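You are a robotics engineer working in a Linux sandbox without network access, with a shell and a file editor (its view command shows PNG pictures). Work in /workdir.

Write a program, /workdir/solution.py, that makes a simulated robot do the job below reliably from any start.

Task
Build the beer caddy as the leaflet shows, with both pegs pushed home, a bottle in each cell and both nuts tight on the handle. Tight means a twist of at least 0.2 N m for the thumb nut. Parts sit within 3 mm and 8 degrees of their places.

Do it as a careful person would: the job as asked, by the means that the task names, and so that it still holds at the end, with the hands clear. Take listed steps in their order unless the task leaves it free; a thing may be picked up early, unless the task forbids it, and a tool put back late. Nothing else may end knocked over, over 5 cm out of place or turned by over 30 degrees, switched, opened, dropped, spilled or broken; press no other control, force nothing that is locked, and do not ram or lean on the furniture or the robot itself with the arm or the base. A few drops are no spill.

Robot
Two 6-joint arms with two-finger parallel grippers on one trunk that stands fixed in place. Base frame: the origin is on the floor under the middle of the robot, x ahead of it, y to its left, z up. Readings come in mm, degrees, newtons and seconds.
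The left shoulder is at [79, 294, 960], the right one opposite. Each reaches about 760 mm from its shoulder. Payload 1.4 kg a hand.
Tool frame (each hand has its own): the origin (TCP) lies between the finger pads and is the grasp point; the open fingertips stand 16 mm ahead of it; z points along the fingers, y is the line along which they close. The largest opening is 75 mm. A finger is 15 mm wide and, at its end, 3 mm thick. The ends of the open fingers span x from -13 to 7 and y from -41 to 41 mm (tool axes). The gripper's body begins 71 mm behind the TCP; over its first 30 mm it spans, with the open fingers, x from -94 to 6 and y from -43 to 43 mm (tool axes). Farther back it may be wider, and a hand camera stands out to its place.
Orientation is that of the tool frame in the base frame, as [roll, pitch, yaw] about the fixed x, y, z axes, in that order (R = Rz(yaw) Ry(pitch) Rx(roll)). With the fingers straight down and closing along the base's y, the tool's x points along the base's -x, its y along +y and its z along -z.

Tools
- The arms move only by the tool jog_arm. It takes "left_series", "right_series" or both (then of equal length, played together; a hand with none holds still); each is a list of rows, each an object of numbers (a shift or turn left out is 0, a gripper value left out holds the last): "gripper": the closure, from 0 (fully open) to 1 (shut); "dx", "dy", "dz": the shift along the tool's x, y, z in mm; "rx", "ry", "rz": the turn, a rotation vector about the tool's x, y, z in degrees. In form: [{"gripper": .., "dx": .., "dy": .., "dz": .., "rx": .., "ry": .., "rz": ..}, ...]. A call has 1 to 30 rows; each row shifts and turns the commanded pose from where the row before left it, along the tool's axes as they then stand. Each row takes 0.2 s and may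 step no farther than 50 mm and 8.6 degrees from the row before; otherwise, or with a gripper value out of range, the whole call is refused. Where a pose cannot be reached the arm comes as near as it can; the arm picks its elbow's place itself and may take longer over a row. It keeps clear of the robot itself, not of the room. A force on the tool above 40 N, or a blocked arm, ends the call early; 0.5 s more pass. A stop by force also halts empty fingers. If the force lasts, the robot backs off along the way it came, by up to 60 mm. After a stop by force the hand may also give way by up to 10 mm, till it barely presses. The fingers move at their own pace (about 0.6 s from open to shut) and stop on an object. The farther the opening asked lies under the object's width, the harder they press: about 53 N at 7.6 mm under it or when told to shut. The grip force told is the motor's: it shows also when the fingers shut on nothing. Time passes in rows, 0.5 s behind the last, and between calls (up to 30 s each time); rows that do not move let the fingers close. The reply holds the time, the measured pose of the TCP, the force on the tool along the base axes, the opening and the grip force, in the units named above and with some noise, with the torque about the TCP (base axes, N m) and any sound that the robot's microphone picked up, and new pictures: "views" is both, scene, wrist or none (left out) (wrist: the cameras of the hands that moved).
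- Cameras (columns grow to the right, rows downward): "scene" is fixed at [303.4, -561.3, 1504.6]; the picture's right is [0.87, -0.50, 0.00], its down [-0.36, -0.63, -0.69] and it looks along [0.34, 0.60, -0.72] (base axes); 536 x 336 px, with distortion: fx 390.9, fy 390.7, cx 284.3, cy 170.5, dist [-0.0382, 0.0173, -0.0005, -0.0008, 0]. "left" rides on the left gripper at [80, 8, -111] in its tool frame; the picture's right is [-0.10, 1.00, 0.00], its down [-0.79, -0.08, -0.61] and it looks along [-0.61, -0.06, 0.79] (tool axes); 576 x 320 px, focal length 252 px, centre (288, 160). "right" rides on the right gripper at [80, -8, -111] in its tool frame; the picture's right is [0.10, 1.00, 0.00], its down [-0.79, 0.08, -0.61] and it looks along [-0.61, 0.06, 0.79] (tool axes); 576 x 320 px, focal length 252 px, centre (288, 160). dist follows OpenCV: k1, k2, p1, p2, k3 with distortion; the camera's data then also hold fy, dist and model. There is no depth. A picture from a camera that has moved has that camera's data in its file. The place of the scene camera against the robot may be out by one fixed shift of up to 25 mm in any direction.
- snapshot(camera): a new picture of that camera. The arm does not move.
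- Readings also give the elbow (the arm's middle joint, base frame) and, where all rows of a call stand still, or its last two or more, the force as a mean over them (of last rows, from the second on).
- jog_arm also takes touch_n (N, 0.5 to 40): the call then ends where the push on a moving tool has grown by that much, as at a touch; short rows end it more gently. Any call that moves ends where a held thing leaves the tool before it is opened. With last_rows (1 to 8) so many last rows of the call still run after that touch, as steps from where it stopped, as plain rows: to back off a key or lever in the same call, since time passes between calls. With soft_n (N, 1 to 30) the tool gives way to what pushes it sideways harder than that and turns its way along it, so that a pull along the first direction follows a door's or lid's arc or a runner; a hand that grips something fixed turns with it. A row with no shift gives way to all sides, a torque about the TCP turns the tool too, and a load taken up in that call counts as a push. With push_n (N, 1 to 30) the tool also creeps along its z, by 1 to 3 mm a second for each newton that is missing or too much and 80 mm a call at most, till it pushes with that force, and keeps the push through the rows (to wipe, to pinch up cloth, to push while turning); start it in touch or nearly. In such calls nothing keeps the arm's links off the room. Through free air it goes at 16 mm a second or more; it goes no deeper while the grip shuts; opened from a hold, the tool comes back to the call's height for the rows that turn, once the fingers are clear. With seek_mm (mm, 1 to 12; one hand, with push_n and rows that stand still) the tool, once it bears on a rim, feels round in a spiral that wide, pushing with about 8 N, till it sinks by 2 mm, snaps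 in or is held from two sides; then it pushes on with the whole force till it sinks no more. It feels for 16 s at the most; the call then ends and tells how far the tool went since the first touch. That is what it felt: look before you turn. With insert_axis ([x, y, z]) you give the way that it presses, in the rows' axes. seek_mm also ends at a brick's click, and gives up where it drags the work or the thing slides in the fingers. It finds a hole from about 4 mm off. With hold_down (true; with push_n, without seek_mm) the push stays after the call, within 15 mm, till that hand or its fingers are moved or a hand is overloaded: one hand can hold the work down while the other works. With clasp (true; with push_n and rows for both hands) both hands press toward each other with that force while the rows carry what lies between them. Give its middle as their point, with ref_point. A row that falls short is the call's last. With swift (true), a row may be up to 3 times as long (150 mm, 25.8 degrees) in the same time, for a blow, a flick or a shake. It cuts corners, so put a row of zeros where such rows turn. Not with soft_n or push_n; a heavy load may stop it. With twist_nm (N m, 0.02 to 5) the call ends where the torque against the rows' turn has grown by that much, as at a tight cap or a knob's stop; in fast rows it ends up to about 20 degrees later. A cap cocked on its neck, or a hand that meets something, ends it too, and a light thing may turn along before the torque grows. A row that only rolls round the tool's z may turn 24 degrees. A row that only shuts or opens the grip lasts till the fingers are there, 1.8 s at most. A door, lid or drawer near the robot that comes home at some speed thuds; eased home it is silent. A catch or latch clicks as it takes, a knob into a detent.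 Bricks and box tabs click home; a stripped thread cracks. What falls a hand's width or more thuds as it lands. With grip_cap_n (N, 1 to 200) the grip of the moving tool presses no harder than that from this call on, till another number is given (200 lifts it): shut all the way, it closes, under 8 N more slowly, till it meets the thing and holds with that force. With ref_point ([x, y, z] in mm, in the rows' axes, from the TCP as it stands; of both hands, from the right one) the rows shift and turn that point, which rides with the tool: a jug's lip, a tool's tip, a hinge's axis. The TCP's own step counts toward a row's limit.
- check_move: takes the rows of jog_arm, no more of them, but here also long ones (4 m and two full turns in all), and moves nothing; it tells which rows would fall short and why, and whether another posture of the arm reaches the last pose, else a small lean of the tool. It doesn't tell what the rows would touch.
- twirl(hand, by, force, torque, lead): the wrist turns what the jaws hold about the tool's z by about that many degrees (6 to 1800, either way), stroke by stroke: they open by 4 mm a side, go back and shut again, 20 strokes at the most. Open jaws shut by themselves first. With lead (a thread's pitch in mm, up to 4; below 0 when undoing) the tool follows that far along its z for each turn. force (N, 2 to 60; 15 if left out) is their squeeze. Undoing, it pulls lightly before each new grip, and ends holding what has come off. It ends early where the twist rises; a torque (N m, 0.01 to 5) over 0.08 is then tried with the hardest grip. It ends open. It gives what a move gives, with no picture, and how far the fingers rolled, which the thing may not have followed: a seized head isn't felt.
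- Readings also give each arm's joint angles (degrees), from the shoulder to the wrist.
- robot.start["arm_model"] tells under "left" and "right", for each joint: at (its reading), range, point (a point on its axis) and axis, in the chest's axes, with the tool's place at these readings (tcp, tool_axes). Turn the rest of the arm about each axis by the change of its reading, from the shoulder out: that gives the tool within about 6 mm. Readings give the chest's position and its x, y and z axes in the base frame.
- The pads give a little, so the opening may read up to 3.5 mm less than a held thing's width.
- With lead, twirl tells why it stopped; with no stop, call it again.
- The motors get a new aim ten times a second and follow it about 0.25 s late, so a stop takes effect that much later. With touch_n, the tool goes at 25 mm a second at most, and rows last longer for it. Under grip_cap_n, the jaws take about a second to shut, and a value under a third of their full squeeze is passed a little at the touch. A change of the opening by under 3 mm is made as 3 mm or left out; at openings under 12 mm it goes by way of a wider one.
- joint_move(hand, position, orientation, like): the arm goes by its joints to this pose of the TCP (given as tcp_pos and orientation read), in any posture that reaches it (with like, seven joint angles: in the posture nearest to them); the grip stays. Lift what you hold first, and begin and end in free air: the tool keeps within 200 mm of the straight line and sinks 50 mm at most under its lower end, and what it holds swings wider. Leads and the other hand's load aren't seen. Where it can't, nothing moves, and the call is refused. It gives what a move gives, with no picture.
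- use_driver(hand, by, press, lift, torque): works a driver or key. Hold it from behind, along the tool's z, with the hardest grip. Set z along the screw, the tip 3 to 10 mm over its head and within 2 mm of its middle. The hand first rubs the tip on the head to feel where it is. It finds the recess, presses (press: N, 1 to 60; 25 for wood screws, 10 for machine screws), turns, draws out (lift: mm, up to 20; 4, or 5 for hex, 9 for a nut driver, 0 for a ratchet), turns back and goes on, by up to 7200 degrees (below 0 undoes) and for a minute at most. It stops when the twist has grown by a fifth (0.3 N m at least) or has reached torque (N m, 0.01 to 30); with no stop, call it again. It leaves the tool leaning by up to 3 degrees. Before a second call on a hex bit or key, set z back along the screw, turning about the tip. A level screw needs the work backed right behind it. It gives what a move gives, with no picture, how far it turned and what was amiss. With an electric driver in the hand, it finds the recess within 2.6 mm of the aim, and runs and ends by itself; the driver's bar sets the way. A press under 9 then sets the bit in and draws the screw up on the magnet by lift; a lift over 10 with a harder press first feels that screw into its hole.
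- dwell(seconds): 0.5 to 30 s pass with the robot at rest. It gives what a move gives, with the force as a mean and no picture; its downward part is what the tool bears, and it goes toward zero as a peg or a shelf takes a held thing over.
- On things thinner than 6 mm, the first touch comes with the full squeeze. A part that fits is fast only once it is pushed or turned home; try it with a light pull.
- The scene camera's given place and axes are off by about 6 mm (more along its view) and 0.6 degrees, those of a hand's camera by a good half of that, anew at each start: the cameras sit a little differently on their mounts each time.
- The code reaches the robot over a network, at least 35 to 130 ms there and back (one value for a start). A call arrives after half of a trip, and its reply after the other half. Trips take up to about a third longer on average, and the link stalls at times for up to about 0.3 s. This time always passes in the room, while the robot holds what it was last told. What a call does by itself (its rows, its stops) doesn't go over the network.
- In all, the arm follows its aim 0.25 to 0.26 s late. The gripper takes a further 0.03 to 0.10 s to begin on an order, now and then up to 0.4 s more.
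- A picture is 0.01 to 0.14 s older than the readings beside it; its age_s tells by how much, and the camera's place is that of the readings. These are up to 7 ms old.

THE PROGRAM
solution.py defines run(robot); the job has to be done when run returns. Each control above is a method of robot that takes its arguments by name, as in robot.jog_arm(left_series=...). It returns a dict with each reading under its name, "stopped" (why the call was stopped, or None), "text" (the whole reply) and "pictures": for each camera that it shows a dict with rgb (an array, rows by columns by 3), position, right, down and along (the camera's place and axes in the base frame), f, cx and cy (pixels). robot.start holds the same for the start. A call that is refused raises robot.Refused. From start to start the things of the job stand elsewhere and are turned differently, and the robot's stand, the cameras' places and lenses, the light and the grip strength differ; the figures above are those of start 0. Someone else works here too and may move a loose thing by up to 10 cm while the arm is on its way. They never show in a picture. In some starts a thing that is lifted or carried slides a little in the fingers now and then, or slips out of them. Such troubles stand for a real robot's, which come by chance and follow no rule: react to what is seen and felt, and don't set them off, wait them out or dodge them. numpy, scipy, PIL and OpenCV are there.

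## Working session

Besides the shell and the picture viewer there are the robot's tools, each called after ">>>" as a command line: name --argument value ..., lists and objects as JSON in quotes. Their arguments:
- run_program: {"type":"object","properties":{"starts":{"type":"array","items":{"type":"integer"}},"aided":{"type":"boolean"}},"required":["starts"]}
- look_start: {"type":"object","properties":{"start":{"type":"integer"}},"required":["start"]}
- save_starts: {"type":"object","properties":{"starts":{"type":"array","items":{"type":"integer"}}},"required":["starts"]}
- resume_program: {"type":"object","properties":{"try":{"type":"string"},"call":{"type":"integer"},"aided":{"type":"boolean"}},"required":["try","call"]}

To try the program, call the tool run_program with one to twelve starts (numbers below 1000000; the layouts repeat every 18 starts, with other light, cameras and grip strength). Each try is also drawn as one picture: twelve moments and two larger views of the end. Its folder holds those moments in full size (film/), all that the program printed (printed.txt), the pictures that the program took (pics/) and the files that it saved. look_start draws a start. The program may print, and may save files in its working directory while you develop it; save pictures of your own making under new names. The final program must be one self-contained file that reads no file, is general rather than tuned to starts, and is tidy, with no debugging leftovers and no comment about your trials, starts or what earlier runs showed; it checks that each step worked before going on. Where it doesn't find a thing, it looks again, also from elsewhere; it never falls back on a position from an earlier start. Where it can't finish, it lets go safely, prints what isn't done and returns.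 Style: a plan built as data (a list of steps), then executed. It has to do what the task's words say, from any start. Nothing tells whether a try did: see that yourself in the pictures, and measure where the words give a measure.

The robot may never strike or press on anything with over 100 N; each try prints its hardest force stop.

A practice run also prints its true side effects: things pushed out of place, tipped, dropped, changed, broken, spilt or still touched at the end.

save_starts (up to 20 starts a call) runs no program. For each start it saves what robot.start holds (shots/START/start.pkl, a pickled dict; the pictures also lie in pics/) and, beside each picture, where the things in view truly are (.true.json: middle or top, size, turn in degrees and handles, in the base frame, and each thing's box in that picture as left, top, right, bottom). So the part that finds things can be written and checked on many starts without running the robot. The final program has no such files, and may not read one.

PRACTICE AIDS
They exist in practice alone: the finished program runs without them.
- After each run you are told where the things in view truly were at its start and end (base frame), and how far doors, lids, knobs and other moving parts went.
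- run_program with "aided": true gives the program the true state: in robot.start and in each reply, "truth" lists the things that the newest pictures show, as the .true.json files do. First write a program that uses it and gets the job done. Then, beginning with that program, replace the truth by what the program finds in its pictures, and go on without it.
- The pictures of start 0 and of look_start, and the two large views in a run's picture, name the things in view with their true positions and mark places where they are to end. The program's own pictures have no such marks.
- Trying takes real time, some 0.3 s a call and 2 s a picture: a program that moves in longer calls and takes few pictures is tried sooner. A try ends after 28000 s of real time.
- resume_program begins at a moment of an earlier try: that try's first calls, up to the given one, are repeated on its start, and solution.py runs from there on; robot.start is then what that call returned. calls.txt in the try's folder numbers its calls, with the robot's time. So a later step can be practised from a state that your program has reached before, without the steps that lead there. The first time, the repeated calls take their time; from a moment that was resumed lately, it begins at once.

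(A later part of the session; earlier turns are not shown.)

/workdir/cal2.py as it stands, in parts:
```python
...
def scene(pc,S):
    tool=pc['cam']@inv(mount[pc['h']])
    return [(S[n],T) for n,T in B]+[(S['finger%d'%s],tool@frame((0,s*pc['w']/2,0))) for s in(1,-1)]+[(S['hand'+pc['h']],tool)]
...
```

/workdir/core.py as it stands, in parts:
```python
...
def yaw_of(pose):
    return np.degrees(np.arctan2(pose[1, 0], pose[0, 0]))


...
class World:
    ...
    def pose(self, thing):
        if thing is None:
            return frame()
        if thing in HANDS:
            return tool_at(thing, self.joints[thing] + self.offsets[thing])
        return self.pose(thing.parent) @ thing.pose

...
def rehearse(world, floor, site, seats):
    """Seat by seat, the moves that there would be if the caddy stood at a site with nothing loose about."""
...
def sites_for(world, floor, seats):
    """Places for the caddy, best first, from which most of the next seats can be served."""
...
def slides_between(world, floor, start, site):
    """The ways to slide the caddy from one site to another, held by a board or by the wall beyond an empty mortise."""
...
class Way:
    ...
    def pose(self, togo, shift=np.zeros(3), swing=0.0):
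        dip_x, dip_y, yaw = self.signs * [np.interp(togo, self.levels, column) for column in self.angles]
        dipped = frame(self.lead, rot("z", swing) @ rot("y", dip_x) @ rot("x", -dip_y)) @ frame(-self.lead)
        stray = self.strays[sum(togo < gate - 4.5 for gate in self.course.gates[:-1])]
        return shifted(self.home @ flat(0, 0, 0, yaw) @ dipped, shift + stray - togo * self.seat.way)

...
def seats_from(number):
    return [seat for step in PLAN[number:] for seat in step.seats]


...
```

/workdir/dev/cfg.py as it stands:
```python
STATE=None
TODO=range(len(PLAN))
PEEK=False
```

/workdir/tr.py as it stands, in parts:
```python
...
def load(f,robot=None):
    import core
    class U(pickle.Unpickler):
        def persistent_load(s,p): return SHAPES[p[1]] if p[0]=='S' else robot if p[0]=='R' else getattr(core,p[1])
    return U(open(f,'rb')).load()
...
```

```bash
cd /workdir; ls runs/032_start6/s*.pkl | head -8; python -c "
import json,glob
d=json.load(open(glob.glob('shots/0/pics/*scene.true.json')[0])); print(d.keys()); print(d['things'][0])"; cat > u5.py <<'E'
from tr import *
import core,sys,time
core.log=lambda *a:None
b,n=load(sys.argv[1]); w=b.world; F=w.pose(b.floor); print(F[:3,3],yaw_of(F),w.bench[:3,3])
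seats=seats_from(int(sys.argv[2]))[:int(sys.argv[3])]
print([round(m[0].cost,1) if m else None for m in rehearse(w,b.floor,F,seats)])
t=time.time(); S=sites_for(w,b.floor,seats); print(len(S),time.time()-t)
for s in S[:18]: print(s[:2,3].round(),round(yaw_of(s)),[round(m[0].cost,1) if m else None for m in rehearse(w,b.floor,s,seats)],[(m.hand,round(m.cost,1)) for m in slides_between(w,b.floor,F,s)[:2]])
E
OMP_NUM_THREADS=1 python u5.py $(ls runs/032_start6/s*.pkl | head -1) 0 4
```

```text
runs/032_start6/s0002.pkl
runs/032_start6/s0004.pkl
runs/032_start6/s0043.pkl
runs/032_start6/s0091.pkl
runs/032_start6/s0093.pkl
runs/032_start6/s0095.pkl
runs/032_start6/s0097.pkl
runs/032_start6/s0099.pkl
dict_keys(['time_s', 'things'])
{'name': 'caddy floor', 'centre': [545.0, 105.0, 752.0], 'size': [184.0, 160.0, 24.0], 'yaw': -95.0, 'tilt': 0, 'foot_top_z': [740.0, 764.0], 'box': [199, 142, 283, 215]}
[600.66 -56.08 740.  ] 89.37240183332005 [462.13 212.46 740.  ]
[np.float64(2.2), np.float64(1.8), np.float64(1.4), np.float64(2.5)]
33 6.384804725646973
[601. -56.] 89 [np.float64(2.2), np.float64(1.8), np.float64(1.4), np.float64(2.5)] [('right', np.float64(0.8)), ('right', np.float64(0.9))]
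[550. -42.] 94 [np.float64(2.1), np.float64(1.7), np.float64(1.1), np.float64(2.2)] [('right', np.float64(3.8)), ('right', np.float64(3.9))]
[605. -48.] 94 [np.float64(2.3), np.float64(1.8), np.float64(1.1), np.float64(2.5)] [('right', np.float64(0.9)), ('right', np.float64(1.0))]
[563. -49.] 88 [np.float64(2.0), np.float64(1.7), np.float64(1.5), np.float64(2.1)] [('right', np.float64(3.8)), ('right', np.float64(3.9))]
[560. -40.] 91 [np.float64(2.1), np.float64(1.7), np.float64(1.5), np.float64(2.2)] [('right', np.float64(3.8)), ('right', np.float64(3.9))]
[570. -63.] 92 [np.float64(2.2), np.float64(1.8), np.float64(1.1), np.float64(2.4)] [('right', np.float64(3.9)), ('left', np.float64(4.0))]
[590. -47.] 91 [np.float64(2.2), np.float64(1.8), np.float64(1.4), np.float64(2.2)] [('right', np.float64(3.8)), ('right', np.float64(3.9))]
[546. -40.] 95 [np.float64(2.1), np.float64(1.7), np.float64(1.1), np.float64(2.2)] [('right', np.float64(3.9)), ('right', np.float64(3.9))]
[547. -45.] 101 [np.float64(2.2), np.float64(1.8), np.float64(1.0), np.float64(2.5)] [('right', np.float64(3.9)), ('right', np.float64(3.9))]
[555. -28.] 104 [np.float64(2.3), np.float64(1.8), np.float64(1.0), np.float64(2.4)] [('right', np.float64(3.9)), ('right', np.float64(4.0))]
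[595. -50.] 88 [np.float64(2.2), np.float64(1.8), np.float64(1.5), np.float64(2.2)] [('right', np.float64(3.8)), ('right', np.float64(3.9))]
[581. -56.] 95 [np.float64(2.2), np.float64(1.8), np.float64(1.1), np.float64(2.5)] [('right', np.float64(3.9)), ('right', np.float64(3.9))]
[598. -60.] 95 [np.float64(2.3), np.float64(1.9), np.float64(1.1), np.float64(2.7)] [('right', np.float64(0.9)), ('right', np.float64(0.9))]
[525. -35.] 95 [np.float64(2.1), np.float64(1.7), np.float64(1.1), np.float64(2.3)] [('right', np.float64(6.9)), ('right', np.float64(6.9))]
[592. -53.] 88 [np.float64(2.2), np.float64(1.8), np.float64(1.6), np.float64(2.3)] [('right', np.float64(3.8)), ('right', np.float64(3.9))]
[527. -45.] 98 [np.float64(2.2), np.float64(1.7), np.float64(1.1), np.float64(2.3)] [('right', np.float64(6.9)), ('right', np.float64(6.9))]
[539. -46.] 97 [np.float64(2.2), np.float64(1.8), np.float64(1.1), np.float64(2.4)] [('right', np.float64(6.9)), ('right', np.float64(6.9))]
[582. -61.] 85 [np.float64(2.1), np.float64(1.7), np.float64(1.8), np.float64(2.3)] [('right', np.float64(3.9)), ('right', np.float64(3.9))]
```

```bash
cd /workdir && ls && wc -l src/*.py && cat res.sh lg.sh ed.py build.py u5.py
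```

```text
__pycache__
an1.py
armmodel.py
base0.py
build.py
cal1.pkl
cal1.py
cal2.pkl
cal2.py
cal3.py
cal_shapes.py
core.py
crop.py
dev
ed.py
f1.py
f2.py
f3.py
f4.py
g1.py
g2.py
g3.py
g4.py
g5.py
g6.py
g7.py
g8.py
k1.py
k2.py
k3.py
k4.py
k5.py
k6.py
k7.py
kin0.py
lay.py
lg.sh
m2.py
m3.py
m4.py
m5.py
m6.py
m7.py
m8.py
mk
mock.py
mont.py
pics
res.sh
runs
sh.py
sh2.py
shots
solution.py
src
start0
t1.py
t2.py
t3.py
t4.py
t5.py
t6.py
t7.py
t8.py
t9.py
tr.py
u1.py
u2.py
u3.py
u4.py
u5.py
up.py
v
   198 src/p1_geometry.py
   207 src/p2_shapes.py
   211 src/p3_sight.py
   234 src/p4_world.py
   227 src/p5_finding.py
   290 src/p6_planning.py
   166 src/p7_motion.py
   310 src/p8_handling.py
   256 src/p9_bench.py
   215 src/pa_fitting.py
   169 src/pb_finishing.py
    34 src/pc_plan.py
  2517 total
#!/bin/bash
# res.sh state.pkl|- "[todo]" [peek] [driver]
S="\"/workdir/$1\""; [ "$1" = - ] && S=None
printf 'STATE=%s\nTODO=%s\nPEEK=%s\n' "$S" "$2" "${3:-False}" > dev/cfg.py; python build.py log cfg ${4:-e2}
#!/bin/bash
# lg.sh run [from-pattern]
sed -n "/${2:-.}/,/== state .* end/p" runs/$1/log.txt | grep -vE "^\s+(\^|~|File|self\.|return|raise|corners|\(b\.add|r=\(s\.arms)|^$|Traceback|During handling|stops so far" | sed -E 's/np\.float64//g; s/array//g; s/ \| missing$//; s/ +/ /g' | cut -c1-${W:-170}
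def sub(f,a,b,n=1):
    f='/workdir/'+(f if '/' in f else [x for x in __import__('glob').glob('src/%s*'%f)][0]); s=open(f).read(); assert a in s,(f,a); open(f,'w').write(s.replace(a,b,n))
def span(f,a,b,new):
    """replace from the start of a up to (not including) b"""
    f='/workdir/'+(f if '/' in f else [x for x in __import__('glob').glob('src/%s*'%f)][0]); s=open(f).read(); i=s.index(a); j=s.index(b,i+1) if b else len(s); open(f,'w').write(s[:i]+new+s[j:])
import glob,sys
src=''.join(open(f).read() for f in sorted(glob.glob('/workdir/src/p*.py')))
open('/workdir/core.py','w').write(src)
if len(sys.argv)>1:
    if sys.argv[1]=='final': open('/workdir/solution.py','w').write(src)
    else: open('/workdir/solution.py','w').write(src+'\n\n'+''.join(open('/workdir/dev/'+a+'.py').read()+'\n' for a in sys.argv[1:]))
from tr import *
import core,sys,time
core.log=lambda *a:None
b,n=load(sys.argv[1]); w=b.world; F=w.pose(b.floor); print(F[:3,3],yaw_of(F),w.bench[:3,3])
seats=seats_from(int(sys.argv[2]))[:int(sys.argv[3])]
print([round(m[0].cost,1) if m else None for m in rehearse(w,b.floor,F,seats)])
t=time.time(); S=sites_for(w,b.floor,seats); print(len(S),time.time()-t)
for s in S[:18]: print(s[:2,3].round(),round(yaw_of(s)),[round(m[0].cost,1) if m else None for m in rehearse(w,b.floor,s,seats)],[(m.hand,round(m.cost,1)) for m in slides_between(w,b.floor,F,s)[:2]])
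```

```bash
cd /workdir && cat src/p8_handling.py src/p9_bench.py
```

```text
# ---------------------------------------------------------------- how each part is held and where it goes

def pinch(x, y, tip_z, yaw, pitch):
    """The tool's pose that has the pads' ends at (x, y) and the lowest fingertip at tip_z."""
    turn = pointing(yaw, pitch)
    place = np.array([x, y, 0.0]) - 9 * turn[:, 2]
    place[2] = tip_z - (FINGER_TIP @ turn.T)[:, 2].min()
    return frame(place, turn)


def peg_pinch(yaw, pitch):
    """One finger on the end of the peg's head, the other on its shoulder, just over the shaft."""
    return backed(frame((-19, 0, 0), pointing(yaw, pitch)), 20.5)


def peg_push(dip, swing, roll):
    """The foremost spot of the shut fingertips on the end of the peg's head."""
    turn = rot("x", swing) @ pointing(0, 90 - dip) @ rot("z", roll)
    ahead = SHUT_TIP @ turn[0]
    return frame((-30, 0, 0) - turn @ SHUT_TIP[ahead > ahead.max() - 0.8].mean(0), turn)


# width: between the fingers; play: how much wider they open; rise: the lift that frees the part;
# turns: the turns about z that leave it the same; grips: (cost, the tool's pose in the part's frame);
# spares: more grips, which serve only to move it about on the bench.
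Handling = namedtuple("Handling", "width play rise turns grips spares", defaults=[[]])
ROUND = tuple(range(0, 360, 15))
SHUT_TIP = np.vstack([FINGER_TIP[:4], FINGER_TIP[:4] * [1, -1, 1]])
HANDLING = {
    "floor": Handling(19.6, 8, 0, (0, 180), [
        (pitch / 100, pinch(82.2, 0, 10, yaw, pitch)) for yaw in (90, 270) for pitch in (10, 25, 38, 48)]),
    "end board": Handling(12, 18, 45, (0,), [
        (pitch / 100, pinch(0, 0, 172, yaw, pitch)) for yaw in (90, 270) for pitch in (25, 35, 45, 55, 70, 85)]),
    "peg": Handling(22, 14, 35, (0,), [
        (abs(pitch - 32) / 60, peg_pinch(yaw, pitch)) for yaw in (90, 270) for pitch in (10, 20, 30, 40)], [
        (0.3 + pitch / 100, pinch(-19, 0, -6, yaw, pitch)) for yaw in (0, 180) for pitch in (10, 28, 43)]),
    "push": Handling(0, 0, 0, (0,), [
        (dip / 40 + abs(swing) / 150, peg_push(dip, swing, roll))
        for dip in (40, 55, 68) for swing in (-40, -20, 0, 20, 40) for roll in range(-135, 136, 45)]),
    "slat": Handling(8, 16, 40, (0, 180), [
        (abs(pitch - 15) / 60, pinch(-x, 0, 57, 0, pitch)) for pitch, x in ((0, 44), (10, 28), (20, 12), (27, 0))]),
    "notched divider": Handling(6, 16, 40, (0, 180), [
        (pitch / 60, pinch(x, 0, 57, 0, pitch)) for pitch in (0, 10, 20, 30) for x in (-20, 20)]),
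    "forked divider": Handling(6, 16, 40, (0, 180), [
        (pitch / 60, pinch(-x, 0, 51, 0, pitch)) for pitch, x in ((0, 44), (10, 28), (20, 12))]),
    "bottle": Handling(30, 20, 35, ROUND, [
        (abs(pitch - 45) / 100, pinch(0, 0, 150, 0, pitch)) for pitch in (30, 45, 60, 72)]),
    "handle": Handling(26, 18, 35, (0, 180), [
        (pitch / 100, pinch(0, 0, 3, 0, pitch)) for pitch in (5, 15, 25, 35, 43)], [
        (0.6 + pitch / 100, pinch(x, 0, 3, 0, pitch)) for x in (-50, 50) for pitch in (10, 28, 43)]),
    "nut": Handling(25, 18, 35, ROUND, [
        (pitch / 60, pinch(-1, 0, 3.5, 0, pitch)) for pitch in (5, 15, 25, 35, 43)]),
}

# A place on the caddy: the part's pose in the floor's frame, the way in which it goes in, how far
# from its place it first meets the caddy, how far from its place it is let go, and the hands for it.
Seat = namedtuple("Seat", "kind pose way entry release hands", defaults=[HANDS])
BOARD_SEATS = [Seat("end board", flat(66 * end, 0, 4, 90 + 90 * end), -UP, 20, 0) for end in (-1, 1)]
PEG_SEAT = Seat("peg", flat(-84, 0, 14), np.array([1, 0, 0]), 38, 22, ["right"])
PUSHES = [Seat("push", flat(84 * end, 0, 14, 90 + 90 * end), np.array([-end, 0, 0]), 14, 0, [hand])
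          for end, hand in zip((1, -1), HANDS)]
SLAT_SEATS = [Seat("slat", flat(0, 64.6 * side, 24), -UP, 84, 0) for side in (-1, 1)]
NOTCHED_SEAT = Seat("notched divider", flat(0, 0, 16, 90), -UP, 80, 0)
FORKED_SEAT = Seat("forked divider", flat(0, 0, 24), -UP, 64, 48)
BOTTLE_SEATS = [Seat("bottle", flat(31.5 * end, 31.8 * side, 24), -UP, 72, 0) for side in (-1, 1) for end in (-1, 1)]
HANDLE_SEAT = Seat("handle", flat(0, 0, 209), -UP, 32, 0)
NUT_SEATS = [Seat("nut", flat(66 * end, 0, 225), -UP, 16, 8) for end in (-1, 1)]

# One way to do half of a move: the tool's poses, and the part's pose with the turn that was chosen.
Half = namedtuple("Half", "cost blockers pose tools")
Move = namedtuple("Move", "cost hand thing grip take give")


def holds(kind, opening):
    """Whether fingers that have shut to this opening have such a part between them."""
    width = HANDLING[kind].width
    return min(0.72 * width, width - 4) < opening < width + 2


def short_of(seat, mm):
    """The part's pose, in the floor's frame, while it has still so far to go."""
    return shifted(seat.pose, -mm * seat.way)


def best_half(room, poses, tools_for, margin=4.0):
    """The cheapest of some like poses of a part; tools_for gives the tool's poses for one of them."""
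    def spare(pose):
        return min(joint_room(room.world.joints_to(room.hand, tool)) for tool in tools_for(pose))

    def twist(pose):
        joints = room.world.joints_to(room.hand, tools_for(pose)[0])
        return (abs(joints[5]) + abs(joints[4] - 90)) / 300

    best = Half(np.inf, [], None, None)
    for pose in sorted((pose for pose in poses if spare(pose) >= margin - 1.5), key=twist):
        if twist(pose) + 0.45 < best.cost:
            cost, blockers = room.judge(tools_for(pose), margin)
            best = min(best, Half(cost + twist(pose), blockers, pose, tools_for(pose)), key=lambda half: half.cost)
    return best


def alike(kind, pose):
    return [pose @ flat(0, 0, 0, turn) for turn in HANDLING[kind].turns]


def on_bench(room, kind, pose, grip):
    """The best way to take a part from this pose with this grip, or to set it down there."""
    rise = HANDLING[kind].rise
    return best_half(room, alike(kind, pose), lambda at: [backed(at @ grip), at @ grip, raised(at @ grip, rise)])


def on_caddy(room, floor, seat, grip, margin=4.0):
    """The best way to lead a part to its seat with this grip."""
    def tools_for(pose):
        tools = [floor @ shifted(pose, -mm * seat.way) @ grip
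                 for mm in (seat.entry + 20, (seat.entry + seat.release) / 2, seat.release)]
        return tools + [backed(tools[-1], 25)]

    return best_half(room, alike(seat.kind, seat.pose), tools_for, margin)


def gripper_room(world, hand, kind, **room):
    handling = HANDLING[kind]
    return Room(world, hand, handling.width + handling.play, loaded=False, others=(), **room)


def stock(world, kind):
    """The parts of a kind that are not yet on the caddy."""
    return [thing for thing in world.all(kind) if thing.seat is None]


def moves_to(world, seat, floor_pose, things, **room):
    """The ways to take one of these things to a seat, cheapest first; for None, only the way in counts."""
    moves = []
    for hand in seat.hands:
        space = gripper_room(world, hand, seat.kind, **room)
        for cost, grip in HANDLING[seat.kind].grips:
            give = on_caddy(space, floor_pose, seat, grip)
            for thing in things if give.cost < np.inf else ():
                space.overlook(thing)
                take = Half(0, [], None, []) if thing is None else on_bench(space, seat.kind, world.pose(thing), grip)
                space.overlook(None)
                blockers = [blocker for blocker in give.blockers if blocker is not thing]
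                total = cost + take.cost + give.cost - 3 * (len(give.blockers) - len(blockers))
                moves.append(Move(total, hand, thing, grip, take, give._replace(blockers=blockers)))
    return sorted((move for move in moves if move.cost < np.inf), key=lambda move: move.cost)


def rehearse(world, floor, site, seats):
    """Seat by seat, the moves that there would be if the caddy stood at a site with nothing loose about."""
    caddy = members(world, floor)
    built = [(thing.shape, site @ inv(world.pose(floor)) @ world.pose(thing)) for thing in caddy if thing.kind != "peg"]
    gone = caddy + [thing for thing in world.things if is_loose(thing)]
    for seat in seats:
        racked = [thing for thing in stock(world, seat.kind) if thing not in gone]
        moves = moves_to(world, seat, site, racked or [None], ignore=gone, extra=built)
        yield moves
        gone = gone + [move.thing for move in moves[:1]]
        if seat.kind not in ("peg", "push"):
            built = built + [(SHAPES[seat.kind], site @ seat.pose)]


def hand_bodies(hand, kind, tools):
    handling = HANDLING[kind]
    return [(shape, tool @ pose) for tool in tools
            for shape, pose in gripper_bodies(hand, handling.width + handling.play)]


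def sites_for(world, floor, seats):
    """Places for the caddy, best first, from which most of the next seats can be served."""
    caddy, now, found = members(world, floor), world.pose(floor), []
    others = [thing for thing in world.things if thing not in caddy]
    solids, loose = Solids([(thing.shape, world.pose(thing)) for thing in others]), list(map(is_loose, others))
    nearest, rack = max(world.bench[0, 3] + WORKTOP[0, 0] + 85, 350), world.bench[1, 3]

    def judge(site, bonus=0.0):
        close = solids.gaps(apply(site, skin(floor.shape, 11.0))) < 14
        if not (close & ~np.array(loose)).any():
            costs = [moves[0].cost for moves in itertools.takewhile(len, rehearse(world, floor, site, seats))]
            cost = sum(costs) + 4 * (len(seats) - len(costs)) + 3 * (len(costs) < len(seats)) + 0.3 * close.sum()
            if costs:
                found.append((cost + norm(site[:3, 3] - now[:3, 3]) / 300 - bonus, site))

    def site_at(x, y, yaw):
        return flat(max(x, nearest), min(y, rack - 212), BENCH_Z, yaw)

    judge(now, 0.3 * len(seats))
    for turn in range(150):
        if turn < 24 or len(found) < 4:
            judge(site_at(*[nearest + 15, rack - 240, 122] + (1 + turn / 40) * world.random.uniform(-1, 1, 3) * [40, 50, 20]))
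    for _ in range(24 * bool(found)):
        best = sorted(found, key=lambda entry: entry[0])[world.random.integers(min(2, len(found)))][1]
        judge(site_at(*[*best[:2, 3], yaw_of(best)] + world.random.normal(size=3) * [12, 12, 5]))
    return [site for _, site in sorted(found, key=lambda entry: entry[0])]


def slides_between(world, floor, start, site):
    """The ways to slide the caddy from one site to another, held by a board or by the wall beyond an empty mortise."""
    built = {thing: inv(world.pose(floor)) @ world.pose(thing) for thing in members(world, floor)}
    boards, moves = [thing for thing in built if thing.kind == "end board"], []
    others = [thing for thing in world.things if thing not in built]
    solids = Solids([(thing.shape, world.pose(thing)) for thing in others])
    points = np.vstack(skins([(thing.shape, pose) for thing, pose in built.items()]))
    shift, turn = site[:3, 3] - start[:3, 3], wrap(yaw_of(site) - yaw_of(start))
    turns = [turn + more for more in ((0,) if boards else (-180, 0, 180)) if abs(turn + more) < 130]
    for turn, lead in itertools.product(turns, (1.0, 2.0, 0.5)):
        path = [frame(start[:3, 3] + share ** (1 / lead) * shift, rot("z", share * turn) @ start[:3, :3])
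                for share in np.linspace(0, 1, 9)]
        gaps = np.array([solids.gaps(apply(pose, points)) for pose in path])
        swept = [thing for thing, gap in zip(others, gaps.T) if gap[1:].min() < min(12, gap[0] - 1)]
        if not all(map(is_loose, swept)):
            continue
        for hand, thing in itertools.product(HANDS, boards or [floor]):
            room = gripper_room(world, hand, thing.kind, ignore=list(built))
            rest = [(part.shape, start @ pose) for part, pose in built.items() if part is not thing]
            alone = gripper_room(world, hand, thing.kind, ignore=world.things, extra=rest)
            for (cost, grip), held in itertools.product(HANDLING[thing.kind].grips, alike(thing.kind, built[thing])):
                tools = [pose @ held @ grip for pose in path]
                tools = [backed(tools[0])] + tools + [backed(tools[-1])]
                reach, blockers = room.judge(tools)
                rolls = [world.joints_to(hand, tool)[5] for tool in tools]
                if reach < np.inf and alone.judge(tools[:2])[0] < np.inf and np.abs(np.diff(rolls)).max() < 60:
                    blockers = blockers + [blocker for blocker in swept if blocker not in blockers]
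                    cost += reach + 3 * len(swept) + abs(turn) / 200 + 0.1 * (lead != 1)
                    take = Half(0, blockers, start @ held, tools)
                    moves.append(Move(cost, hand, thing, grip, take, Half(0, [], path, tools)))
    return sorted(moves, key=lambda move: move.cost)


def route_to(world, floor, sites):
    """The stops by which the caddy can be slid to one of some sites: that site, and one before it if need be."""
    now, random, routes = world.pose(floor), world.random, []
    for site in sites[:16]:
        if np.allclose(site, now):
            return []
        if slides_between(world, floor, now, site):
            return [site]
    for turn in range(200 * bool(sites)):
        site = sites[random.integers(min(len(sites), 1 + turn // 20))]
        angle = wrap(yaw_of(site) - yaw_of(now))
        angle -= 360 * np.sign(angle) * (abs(angle) > 110 and turn % 2)
        place = (now[:2, 3] + site[:2, 3]) / 2 + random.normal(size=2) * min(20 + turn / 2, 60) - (0, 20)
        stop = flat(max(place[0], site[0, 3]), place[1], BENCH_Z, yaw_of(now) + random.uniform(0.35, 0.65) * angle)
        first = slides_between(world, floor, now, stop)
        second = first and slides_between(world, floor, stop, site)
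        if second:
            routes.append((first[0].cost + second[0].cost, [stop, site]))
        if len(routes) >= 6:
            break
    return min(routes, key=lambda route: route[0])[1] if routes else None


def takes_of(room, thing, pose):
    """The first halves of all moves by which a hand can take a thing from a pose on the bench."""
    handling = HANDLING[thing.kind]
    return [Move(cost + take.cost, room.hand, thing, grip, take, None) for cost, grip in handling.grips + handling.spares
            for take in [on_bench(room, thing.kind, pose, grip)] if take.cost < np.inf]


def parking_for(world, thing, taboo, uses, needed):
    """A move that sets a thing down clear of the taboo bodies, where one of its later moves can take it.

    uses are those moves; needed tells that the thing is moved for their sake alone, if only
    to where their hand can fetch it. Of a thing that is in a hand, only the second half counts."""
    kind, pose, random = thing.kind, world.pose(thing), world.random
    rooms = {hand: gripper_room(world, hand, kind, ignore=[thing]) for hand in HANDS}
    takes = [Move(0, hand, thing, inv(thing.pose), None, None) for hand in HANDS if world.held(hand) is thing]
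    takes = takes or [move for hand in HANDS for move in takes_of(rooms[hand], thing, pose)]
< truncated lines 271-277 >
...gh), -points[:, 2].min(), random.uniform(0, 360))
        placed = apply(spot, points)
        if (apply(inv(world.bench), placed)[:, 0].min() < low[0] or things.gaps(placed).min() < 32 - turn / 250
                or taboo.gaps(placed).min() < 14):
            continue
        gives = [move._replace(cost=move.cost + give.cost + norm(spot[:3, 3] - pose[:3, 3]) / 1000, give=give)
                 for move in takes[:8] if move.cost + 0.9 < best.cost
                 for give in [on_bench(rooms[move.hand], kind, spot, move.grip)] if not give.blockers]
        move = min(gives, key=lambda move: move.cost, default=best)
        if move.cost + 0.45 < best.cost:
            later = [use.cost - uses[0].cost + on_bench(rooms[use.hand], kind, spot, use.grip).cost for use in uses[:6]]
            later += [3.5 + relay.cost for hand in strangers for relay in takes_of(rooms[hand], thing, spot)]
            best = min(best, move._replace(cost=move.cost + min(later + [np.inf if needed else 5.0])),
                       key=lambda move: move.cost)
        tried += 1
        if tried > 80 and best.cost < np.inf or tried > 600:
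            break
    return best if best.cost < np.inf else None


def stroke_round(world, nut):
    """The hand, the grip and the tool's turns, in clockwise order, of the best stroke that turns a nut."""
    place, found = world.pose(nut)[:3, 3], []
    for hand in HANDS:
        room = gripper_room(world, hand, "nut", ignore=[nut] + world.all("handle"))
        for cost, grip in HANDLING["nut"].grips:
            turns, costs = [], []
            for turn in range(180, -181, -10):
                tool = flat(*place, turn) @ grip
                costs = costs[-13:] + [room.judge([raised(tool, -7), backed(tool, 25)], 6.0)[0]]
                turns = turns[-13:] + [turn] if costs[-1] < np.inf else []
                if len(turns) > 4:
                    found.append((cost + np.mean(costs[-len(turns):]) + 40 / len(turns), hand, grip, turns))
    return min(found, key=lambda entry: entry[0])[1:] if found else None


# ---------------------------------------------------------------- work on the bench

GRIPPED = np.array([1.2, 0.25, 1.2, 0.4, 1.2, 0.4])  # doubt about a part in the fingers, along the tool's axes
GRID = lift(np.mgrid[WORKTOP[0, 0] + 15:WORKTOP[1, 0]:24, WORKTOP[0, 1]:WORKTOP[1, 1]:24].reshape(2, -1).T, 2, 12)


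class Bench:
    """Finds, takes, moves and sets down things."""

    def __init__(self, robot):
        self.arms = Arms(robot)
        self.world = self.arms.world
        self.unseen, self.vain_looks = np.ones(len(GRID)), 0
        self.reserved, self.uses = [], {}
        views = {hand: View(robot.start["pictures"][hand]) for hand in HANDS}
        for hand in HANDS:
            self.look(hand, view=views[hand])
        find_missing(self.world, "left", views["left"])

    @property
    def floor(self):
        return self.world.all("floor")[0]

    def check_grip(self, hand):
        """Tells whether a hand has lost what it held."""
        thing = self.world.held(hand)
        lost = thing is not None and not holds(thing.kind, self.world.opening[hand])
        if lost:
            self.lose(thing)
        return lost

    def look(self, hand, watched=(), view=None):
        world = self.world
        if any([self.check_grip(holder) for holder in HANDS]):
            raise Changed("a part has slipped out of the fingers")
        scores = absorb(world, hand, view or self.arms.picture(hand), watched)
        if world.bench is not None:
            camera, points = world.pose(world.camera[hand]), apply(world.bench, GRID)
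            nearness = np.minimum(300 / np.linalg.norm(points - camera[:3, 3], axis=1), 1) ** 2
            self.unseen *= 1 - 0.8 * nearness * Outlook(world, hand).shown(camera, points)
        return scores

    def go_to_any(self, hand, choices):
        """Goes to the first of some sets of joint angles to which there is a way; tells whether there was one."""
        for joints in choices[:16:5]:
            with contextlib.suppress(NoWay):
                self.arms.travel(hand, joints)
                return True
        return False

    def view_from(self, hand, choices, watched=()):
        return self.look(hand, watched) if self.go_to_any(hand, choices) else {}

    def face(self, thing, eye=None):
        """Takes a hand to where it sees a thing well, by default the nearest free one; gives that hand."""
        world, point = self.world, apply(self.world.pose(thing), thing.shape.corners.mean(0))
        eye = eye or min(HANDS, key=lambda hand: (bool(world.held(hand)), norm(point - arm_base(hand))))
        self.go_to_any(eye, Outlook(world, eye).on_pair(thing, [self.floor], point, np.array([1, 1, 1, 0.3, 0.3, 0])))
        return eye

    def rest(self, hand):
        pose = frame((265, 320 * side_of(hand), 1050), pointing(-25 * side_of(hand), 18))
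        joints = self.world.joints_to(hand, pose)
        if norm(joints - self.world.joints[hand]) > 8 and not self.world.held(hand):
            self.arms.travel(hand, joints)
            self.look(hand)

    def make_room(self, hand):
        """Takes the other arm out of the way; if this one hems it in, this one goes first."""
        try:
            self.rest(other(hand))
        except NoWay:
            self.arms.withdraw(hand)
            self.rest(hand)
            self.rest(other(hand))

    def reach(self, hand, tools, opening=None):
        """Takes the tool to the first of some poses, with the other arm clear of them all."""
        world = self.world
        joints = [world.joints_to(hand, tool) for tool in tools]
        space = Room(world, hand, opening)
        passed = [*np.linspace(world.joints[hand], joints[0], 8), *joints]
        if min(space.gaps(angles)[space.other_arm].min() for angles in passed) < 30:
            self.make_room(hand)
        try:
            self.arms.travel(hand, joints[0], opening)
        except NoWay:
            self.make_room(hand)
            self.arms.travel(hand, joints[0], opening)

    def find(self, kind):
        """Looks about, first where it has seen least, while parts are missing; longest for the needed kind."""
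        world = self.world
        while missing(world):
            lacking = world.bench is None or not world.all("floor") or (kind in SHAPES and not stock(world, kind))
            if self.vain_looks >= (30 if lacking else 10):
                if lacking:
                    raise Trouble("not found: " + ", ".join(sought.members[-1][0] for sought in missing(world)))
                return
            points, known = apply(AHEAD if world.bench is None else world.bench, GRID), len(world.things)
            free = [hand for hand in HANDS if not world.held(hand)]
            weights = {hand: self.unseen * soft(side_of(hand) * points[:, 1] + 60, 50) for hand in free}
            hand = max(free, key=lambda hand: weights[hand].sum() * world.random.uniform(0.6, 1))
            self.unseen **= 0.75
            self.view_from(hand, Outlook(world, hand).on_points(points, weights[hand] ** 2))
            self.vain_looks = (self.vain_looks + 1) * (len(world.things) <= known)

    def lose(self, thing):
        """Gives up a thing's place; it will be looked for, first round where it was."""
        away = np.linalg.norm(apply(self.world.bench, GRID) - self.world.pose(thing)[:3, 3], axis=1)
        self.unseen, self.vain_looks = np.maximum(self.unseen, 0.15 + np.exp(-(away / 120) ** 2)), 0
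        if thing in self.world.things:
            self.world.things.remove(thing)

    def confirm(self, hand, thing):
        """Looks at a thing that is about to be taken, allowing that it may have been moved."""
        world, view = self.world, self.arms.picture(hand)
        loose = thing.parent is None
        for width in (1, 7):
            if loose:
                world.loosen(thing, ON_BENCH * [width, width, 1, 1, 1, 1.5 * width])
            agreement, outline = self.look(hand, [thing], view).get(thing, (1, 0))
            if thing in world.things and (agreement > min(0.44, (outline - 5) / 25) or not loose):
                return
            if thing not in world.things:
                break
        self.lose(thing)
        self.look(hand, view=view)
        raise Changed(f"the {thing.kind} is not where it was")

    def grasp(self, move):
        """Shuts the fingers on the thing of a move."""
        world, arms, hand, thing = self.world, self.arms, move.hand, move.thing
        handling = HANDLING[thing.kind]
        turn = inv(world.pose(thing)) @ min(alike(thing.kind, world.pose(thing)),
                                            key=lambda pose: norm(difference(pose, move.take.pose)[1]))
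        self.reach(hand, move.take.tools, handling.width + handling.play)
        for mm in (20, 0):
            self.confirm(hand, thing)
            tool = world.pose(thing) @ turn @ move.grip
            shift, twist = difference(move.take.tools[1], tool)
            if norm(shift) > 9 or norm(twist) > 9:
                raise Changed(f"the {thing.kind} has been moved")
            arms.line(hand, *([backed(tool, 42)] * (mm > 0)), backed(tool, mm), mm=8 if mm else 4, free=mm > 0)
        arms.settle(hand, tool, 2.0, 2)
        width = arms.grip(hand, 0)
        if not holds(thing.kind, width):
            arms.grip(hand, handling.width + handling.play)
            arms.line(hand, backed(arms.tool(hand), 45))
            raise Changed(f"the fingers shut to {width:.1f} mm instead of holding the {thing.kind}")
        return turn

    def take(self, move):
        """Takes a thing and lifts it free."""
        world, arms, hand, thing = self.world, self.arms, move.hand, move.thing
        turn = self.grasp(move)
        shift, twist = difference(frame(), inv(arms.tool(hand)) @ world.pose(thing) @ turn @ move.grip)
        pose = frame(shift * [1, 0, 1], from_rotvec(twist * [0, 1, 0])) @ inv(move.grip)
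        world.put(thing, world.tool[hand], pose, EXACT)
        world.loosen(thing, GRIPPED, arms.tool(hand))
        arms.line(hand, raised(arms.tool(hand), HANDLING[thing.kind].rise), mm=6, free=False)
        self.look(hand)

    def let_go(self, hand, kind):
        self.arms.follow(hand, [self.world.joints[hand]], free=False)
        self.arms.grip(hand, HANDLING[kind].width + HANDLING[kind].play)
        self.arms.withdraw(hand)

    def set_down(self, move):
        world, arms, hand, thing = self.world, self.arms, move.hand, move.thing
        spot = move.give.pose
        self.reach(hand, [raised(spot, HANDLING[thing.kind].rise) @ inv(thing.pose), *move.give.tools])
        world.loosen(thing, SLID, arms.tool(hand))
        self.look(hand)
        arms.line(hand, raised(spot, 8) @ inv(thing.pose), mm=8)
        arms.line(hand, raised(spot, -1.5) @ inv(thing.pose), mm=3, free=False)
        there = world.pose(thing)
        world.put(thing, None, flat(*there[:2, 3], spot[2, 3], yaw_of(there)), ON_BENCH * [3, 3, 1, 1, 1, 4])
        self.let_go(hand, thing.kind)
        self.look(hand, [thing])

    def park(self, thing, taboo=(), uses=None, depth=0):
        """Moves a thing out of the way, or to where one of the given moves can take it."""
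        later, needed = uses or self.uses.get(thing.kind, []), uses is not None
        move = (parking_for(self.world, thing, self.reserved + list(taboo), later, needed)
                or parking_for(self.world, thing, taboo, later, needed))
        if move is None:
            if thing.parent is None:
                self.confirm(self.face(thing), thing)
            raise NoWay(f"there is no place to which the {thing.kind} can be moved")
        if move.take and move.take.blockers and depth < 3:
            bodies = hand_bodies(move.hand, thing.kind, move.take.tools)
            return self.park(move.take.blockers[0], list(taboo) + bodies, depth=depth + 1)
        if move.take:
            self.take(move)
        self.set_down(move)

    def reserve(self, site, seats):
        """Notes the space that the caddy and the hands will need, and the grips that suit its seats."""
        self.reserved, self.uses = [(SHAPES["turning space"], site)], {}
        for seat, moves in zip(seats, rehearse(self.world, self.floor, site, seats)):
            for move in moves[:1]:
                self.reserved += hand_bodies(move.hand, seat.kind, move.give.tools[::2] + move.take.tools[:2])
            self.uses[seat.kind] = sorted(self.uses.get(seat.kind, []) + moves[:4], key=lambda move: move.cost)

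    def rename_ends(self):
        """Turns the floor's frame end for end; nothing moves."""
        world, floor = self.world, self.floor
        parts = members(world, floor)[1:]
        for part in parts:
            world.attach(part, None)
        floor.pose = floor.pose @ flat(0, 0, 0, 180)
        for part in parts:
            world.attach(part, floor)

    def slide(self, move):
        """Slides the caddy along the path of a move."""
        world, arms, hand, floor = self.world, self.arms, move.hand, self.floor
        self.grasp(move)
        in_hand, path = inv(arms.tool(hand)) @ world.pose(floor), move.give.pose
        try:
            arms.line(hand, *(pose @ inv(path[0]) @ world.pose(floor) @ inv(in_hand) for pose in path[1:]), mm=9, free=False)
        finally:
            there = arms.tool(hand) @ in_hand
            flip = 180 * (move.thing is floor and yaw_of(there) < 0)
            world.put(floor, None, flat(*there[:2, 3], BENCH_Z, yaw_of(there) + flip), ON_BENCH * [4, 4, 1, 1, 1, 3])
            self.let_go(hand, move.thing.kind)
        self.look(hand)

    def slide_to(self, site):
        """Slides the caddy to a site, clearing its path first."""
        for _ in range(10):
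            self.find("floor")
            moves = slides_between(self.world, self.floor, self.world.pose(self.floor), site)
            if not moves:
                break
            if not moves[0].take.blockers:
                return self.slide(moves[0])
            taboo = hand_bodies(moves[0].hand, moves[0].thing.kind, moves[0].take.tools[::2])
            self.park(moves[0].take.blockers[0], taboo + [(SHAPES["turning space"], pose) for pose in moves[0].give.pose])
        raise Changed("the caddy's path is not free")

    def move_caddy(self, seats, later=()):
        """Brings the caddy to where the arms can serve the next seats."""
        self.find("floor")
        route = route_to(self.world, self.floor, sites_for(self.world, self.floor, seats))
        if route is None:
            raise NoWay("there is no place for the caddy that the arms can reach")
        self.reserve(route[-1] if route else self.world.pose(self.floor), list(seats) + list(later))
        for site in route:
            self.slide_to(site)
            shift, turn = difference(site, self.world.pose(self.floor))
            if norm(shift) > 30 or norm(turn) > 15:
                raise Changed("the caddy has not followed the hand")
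```

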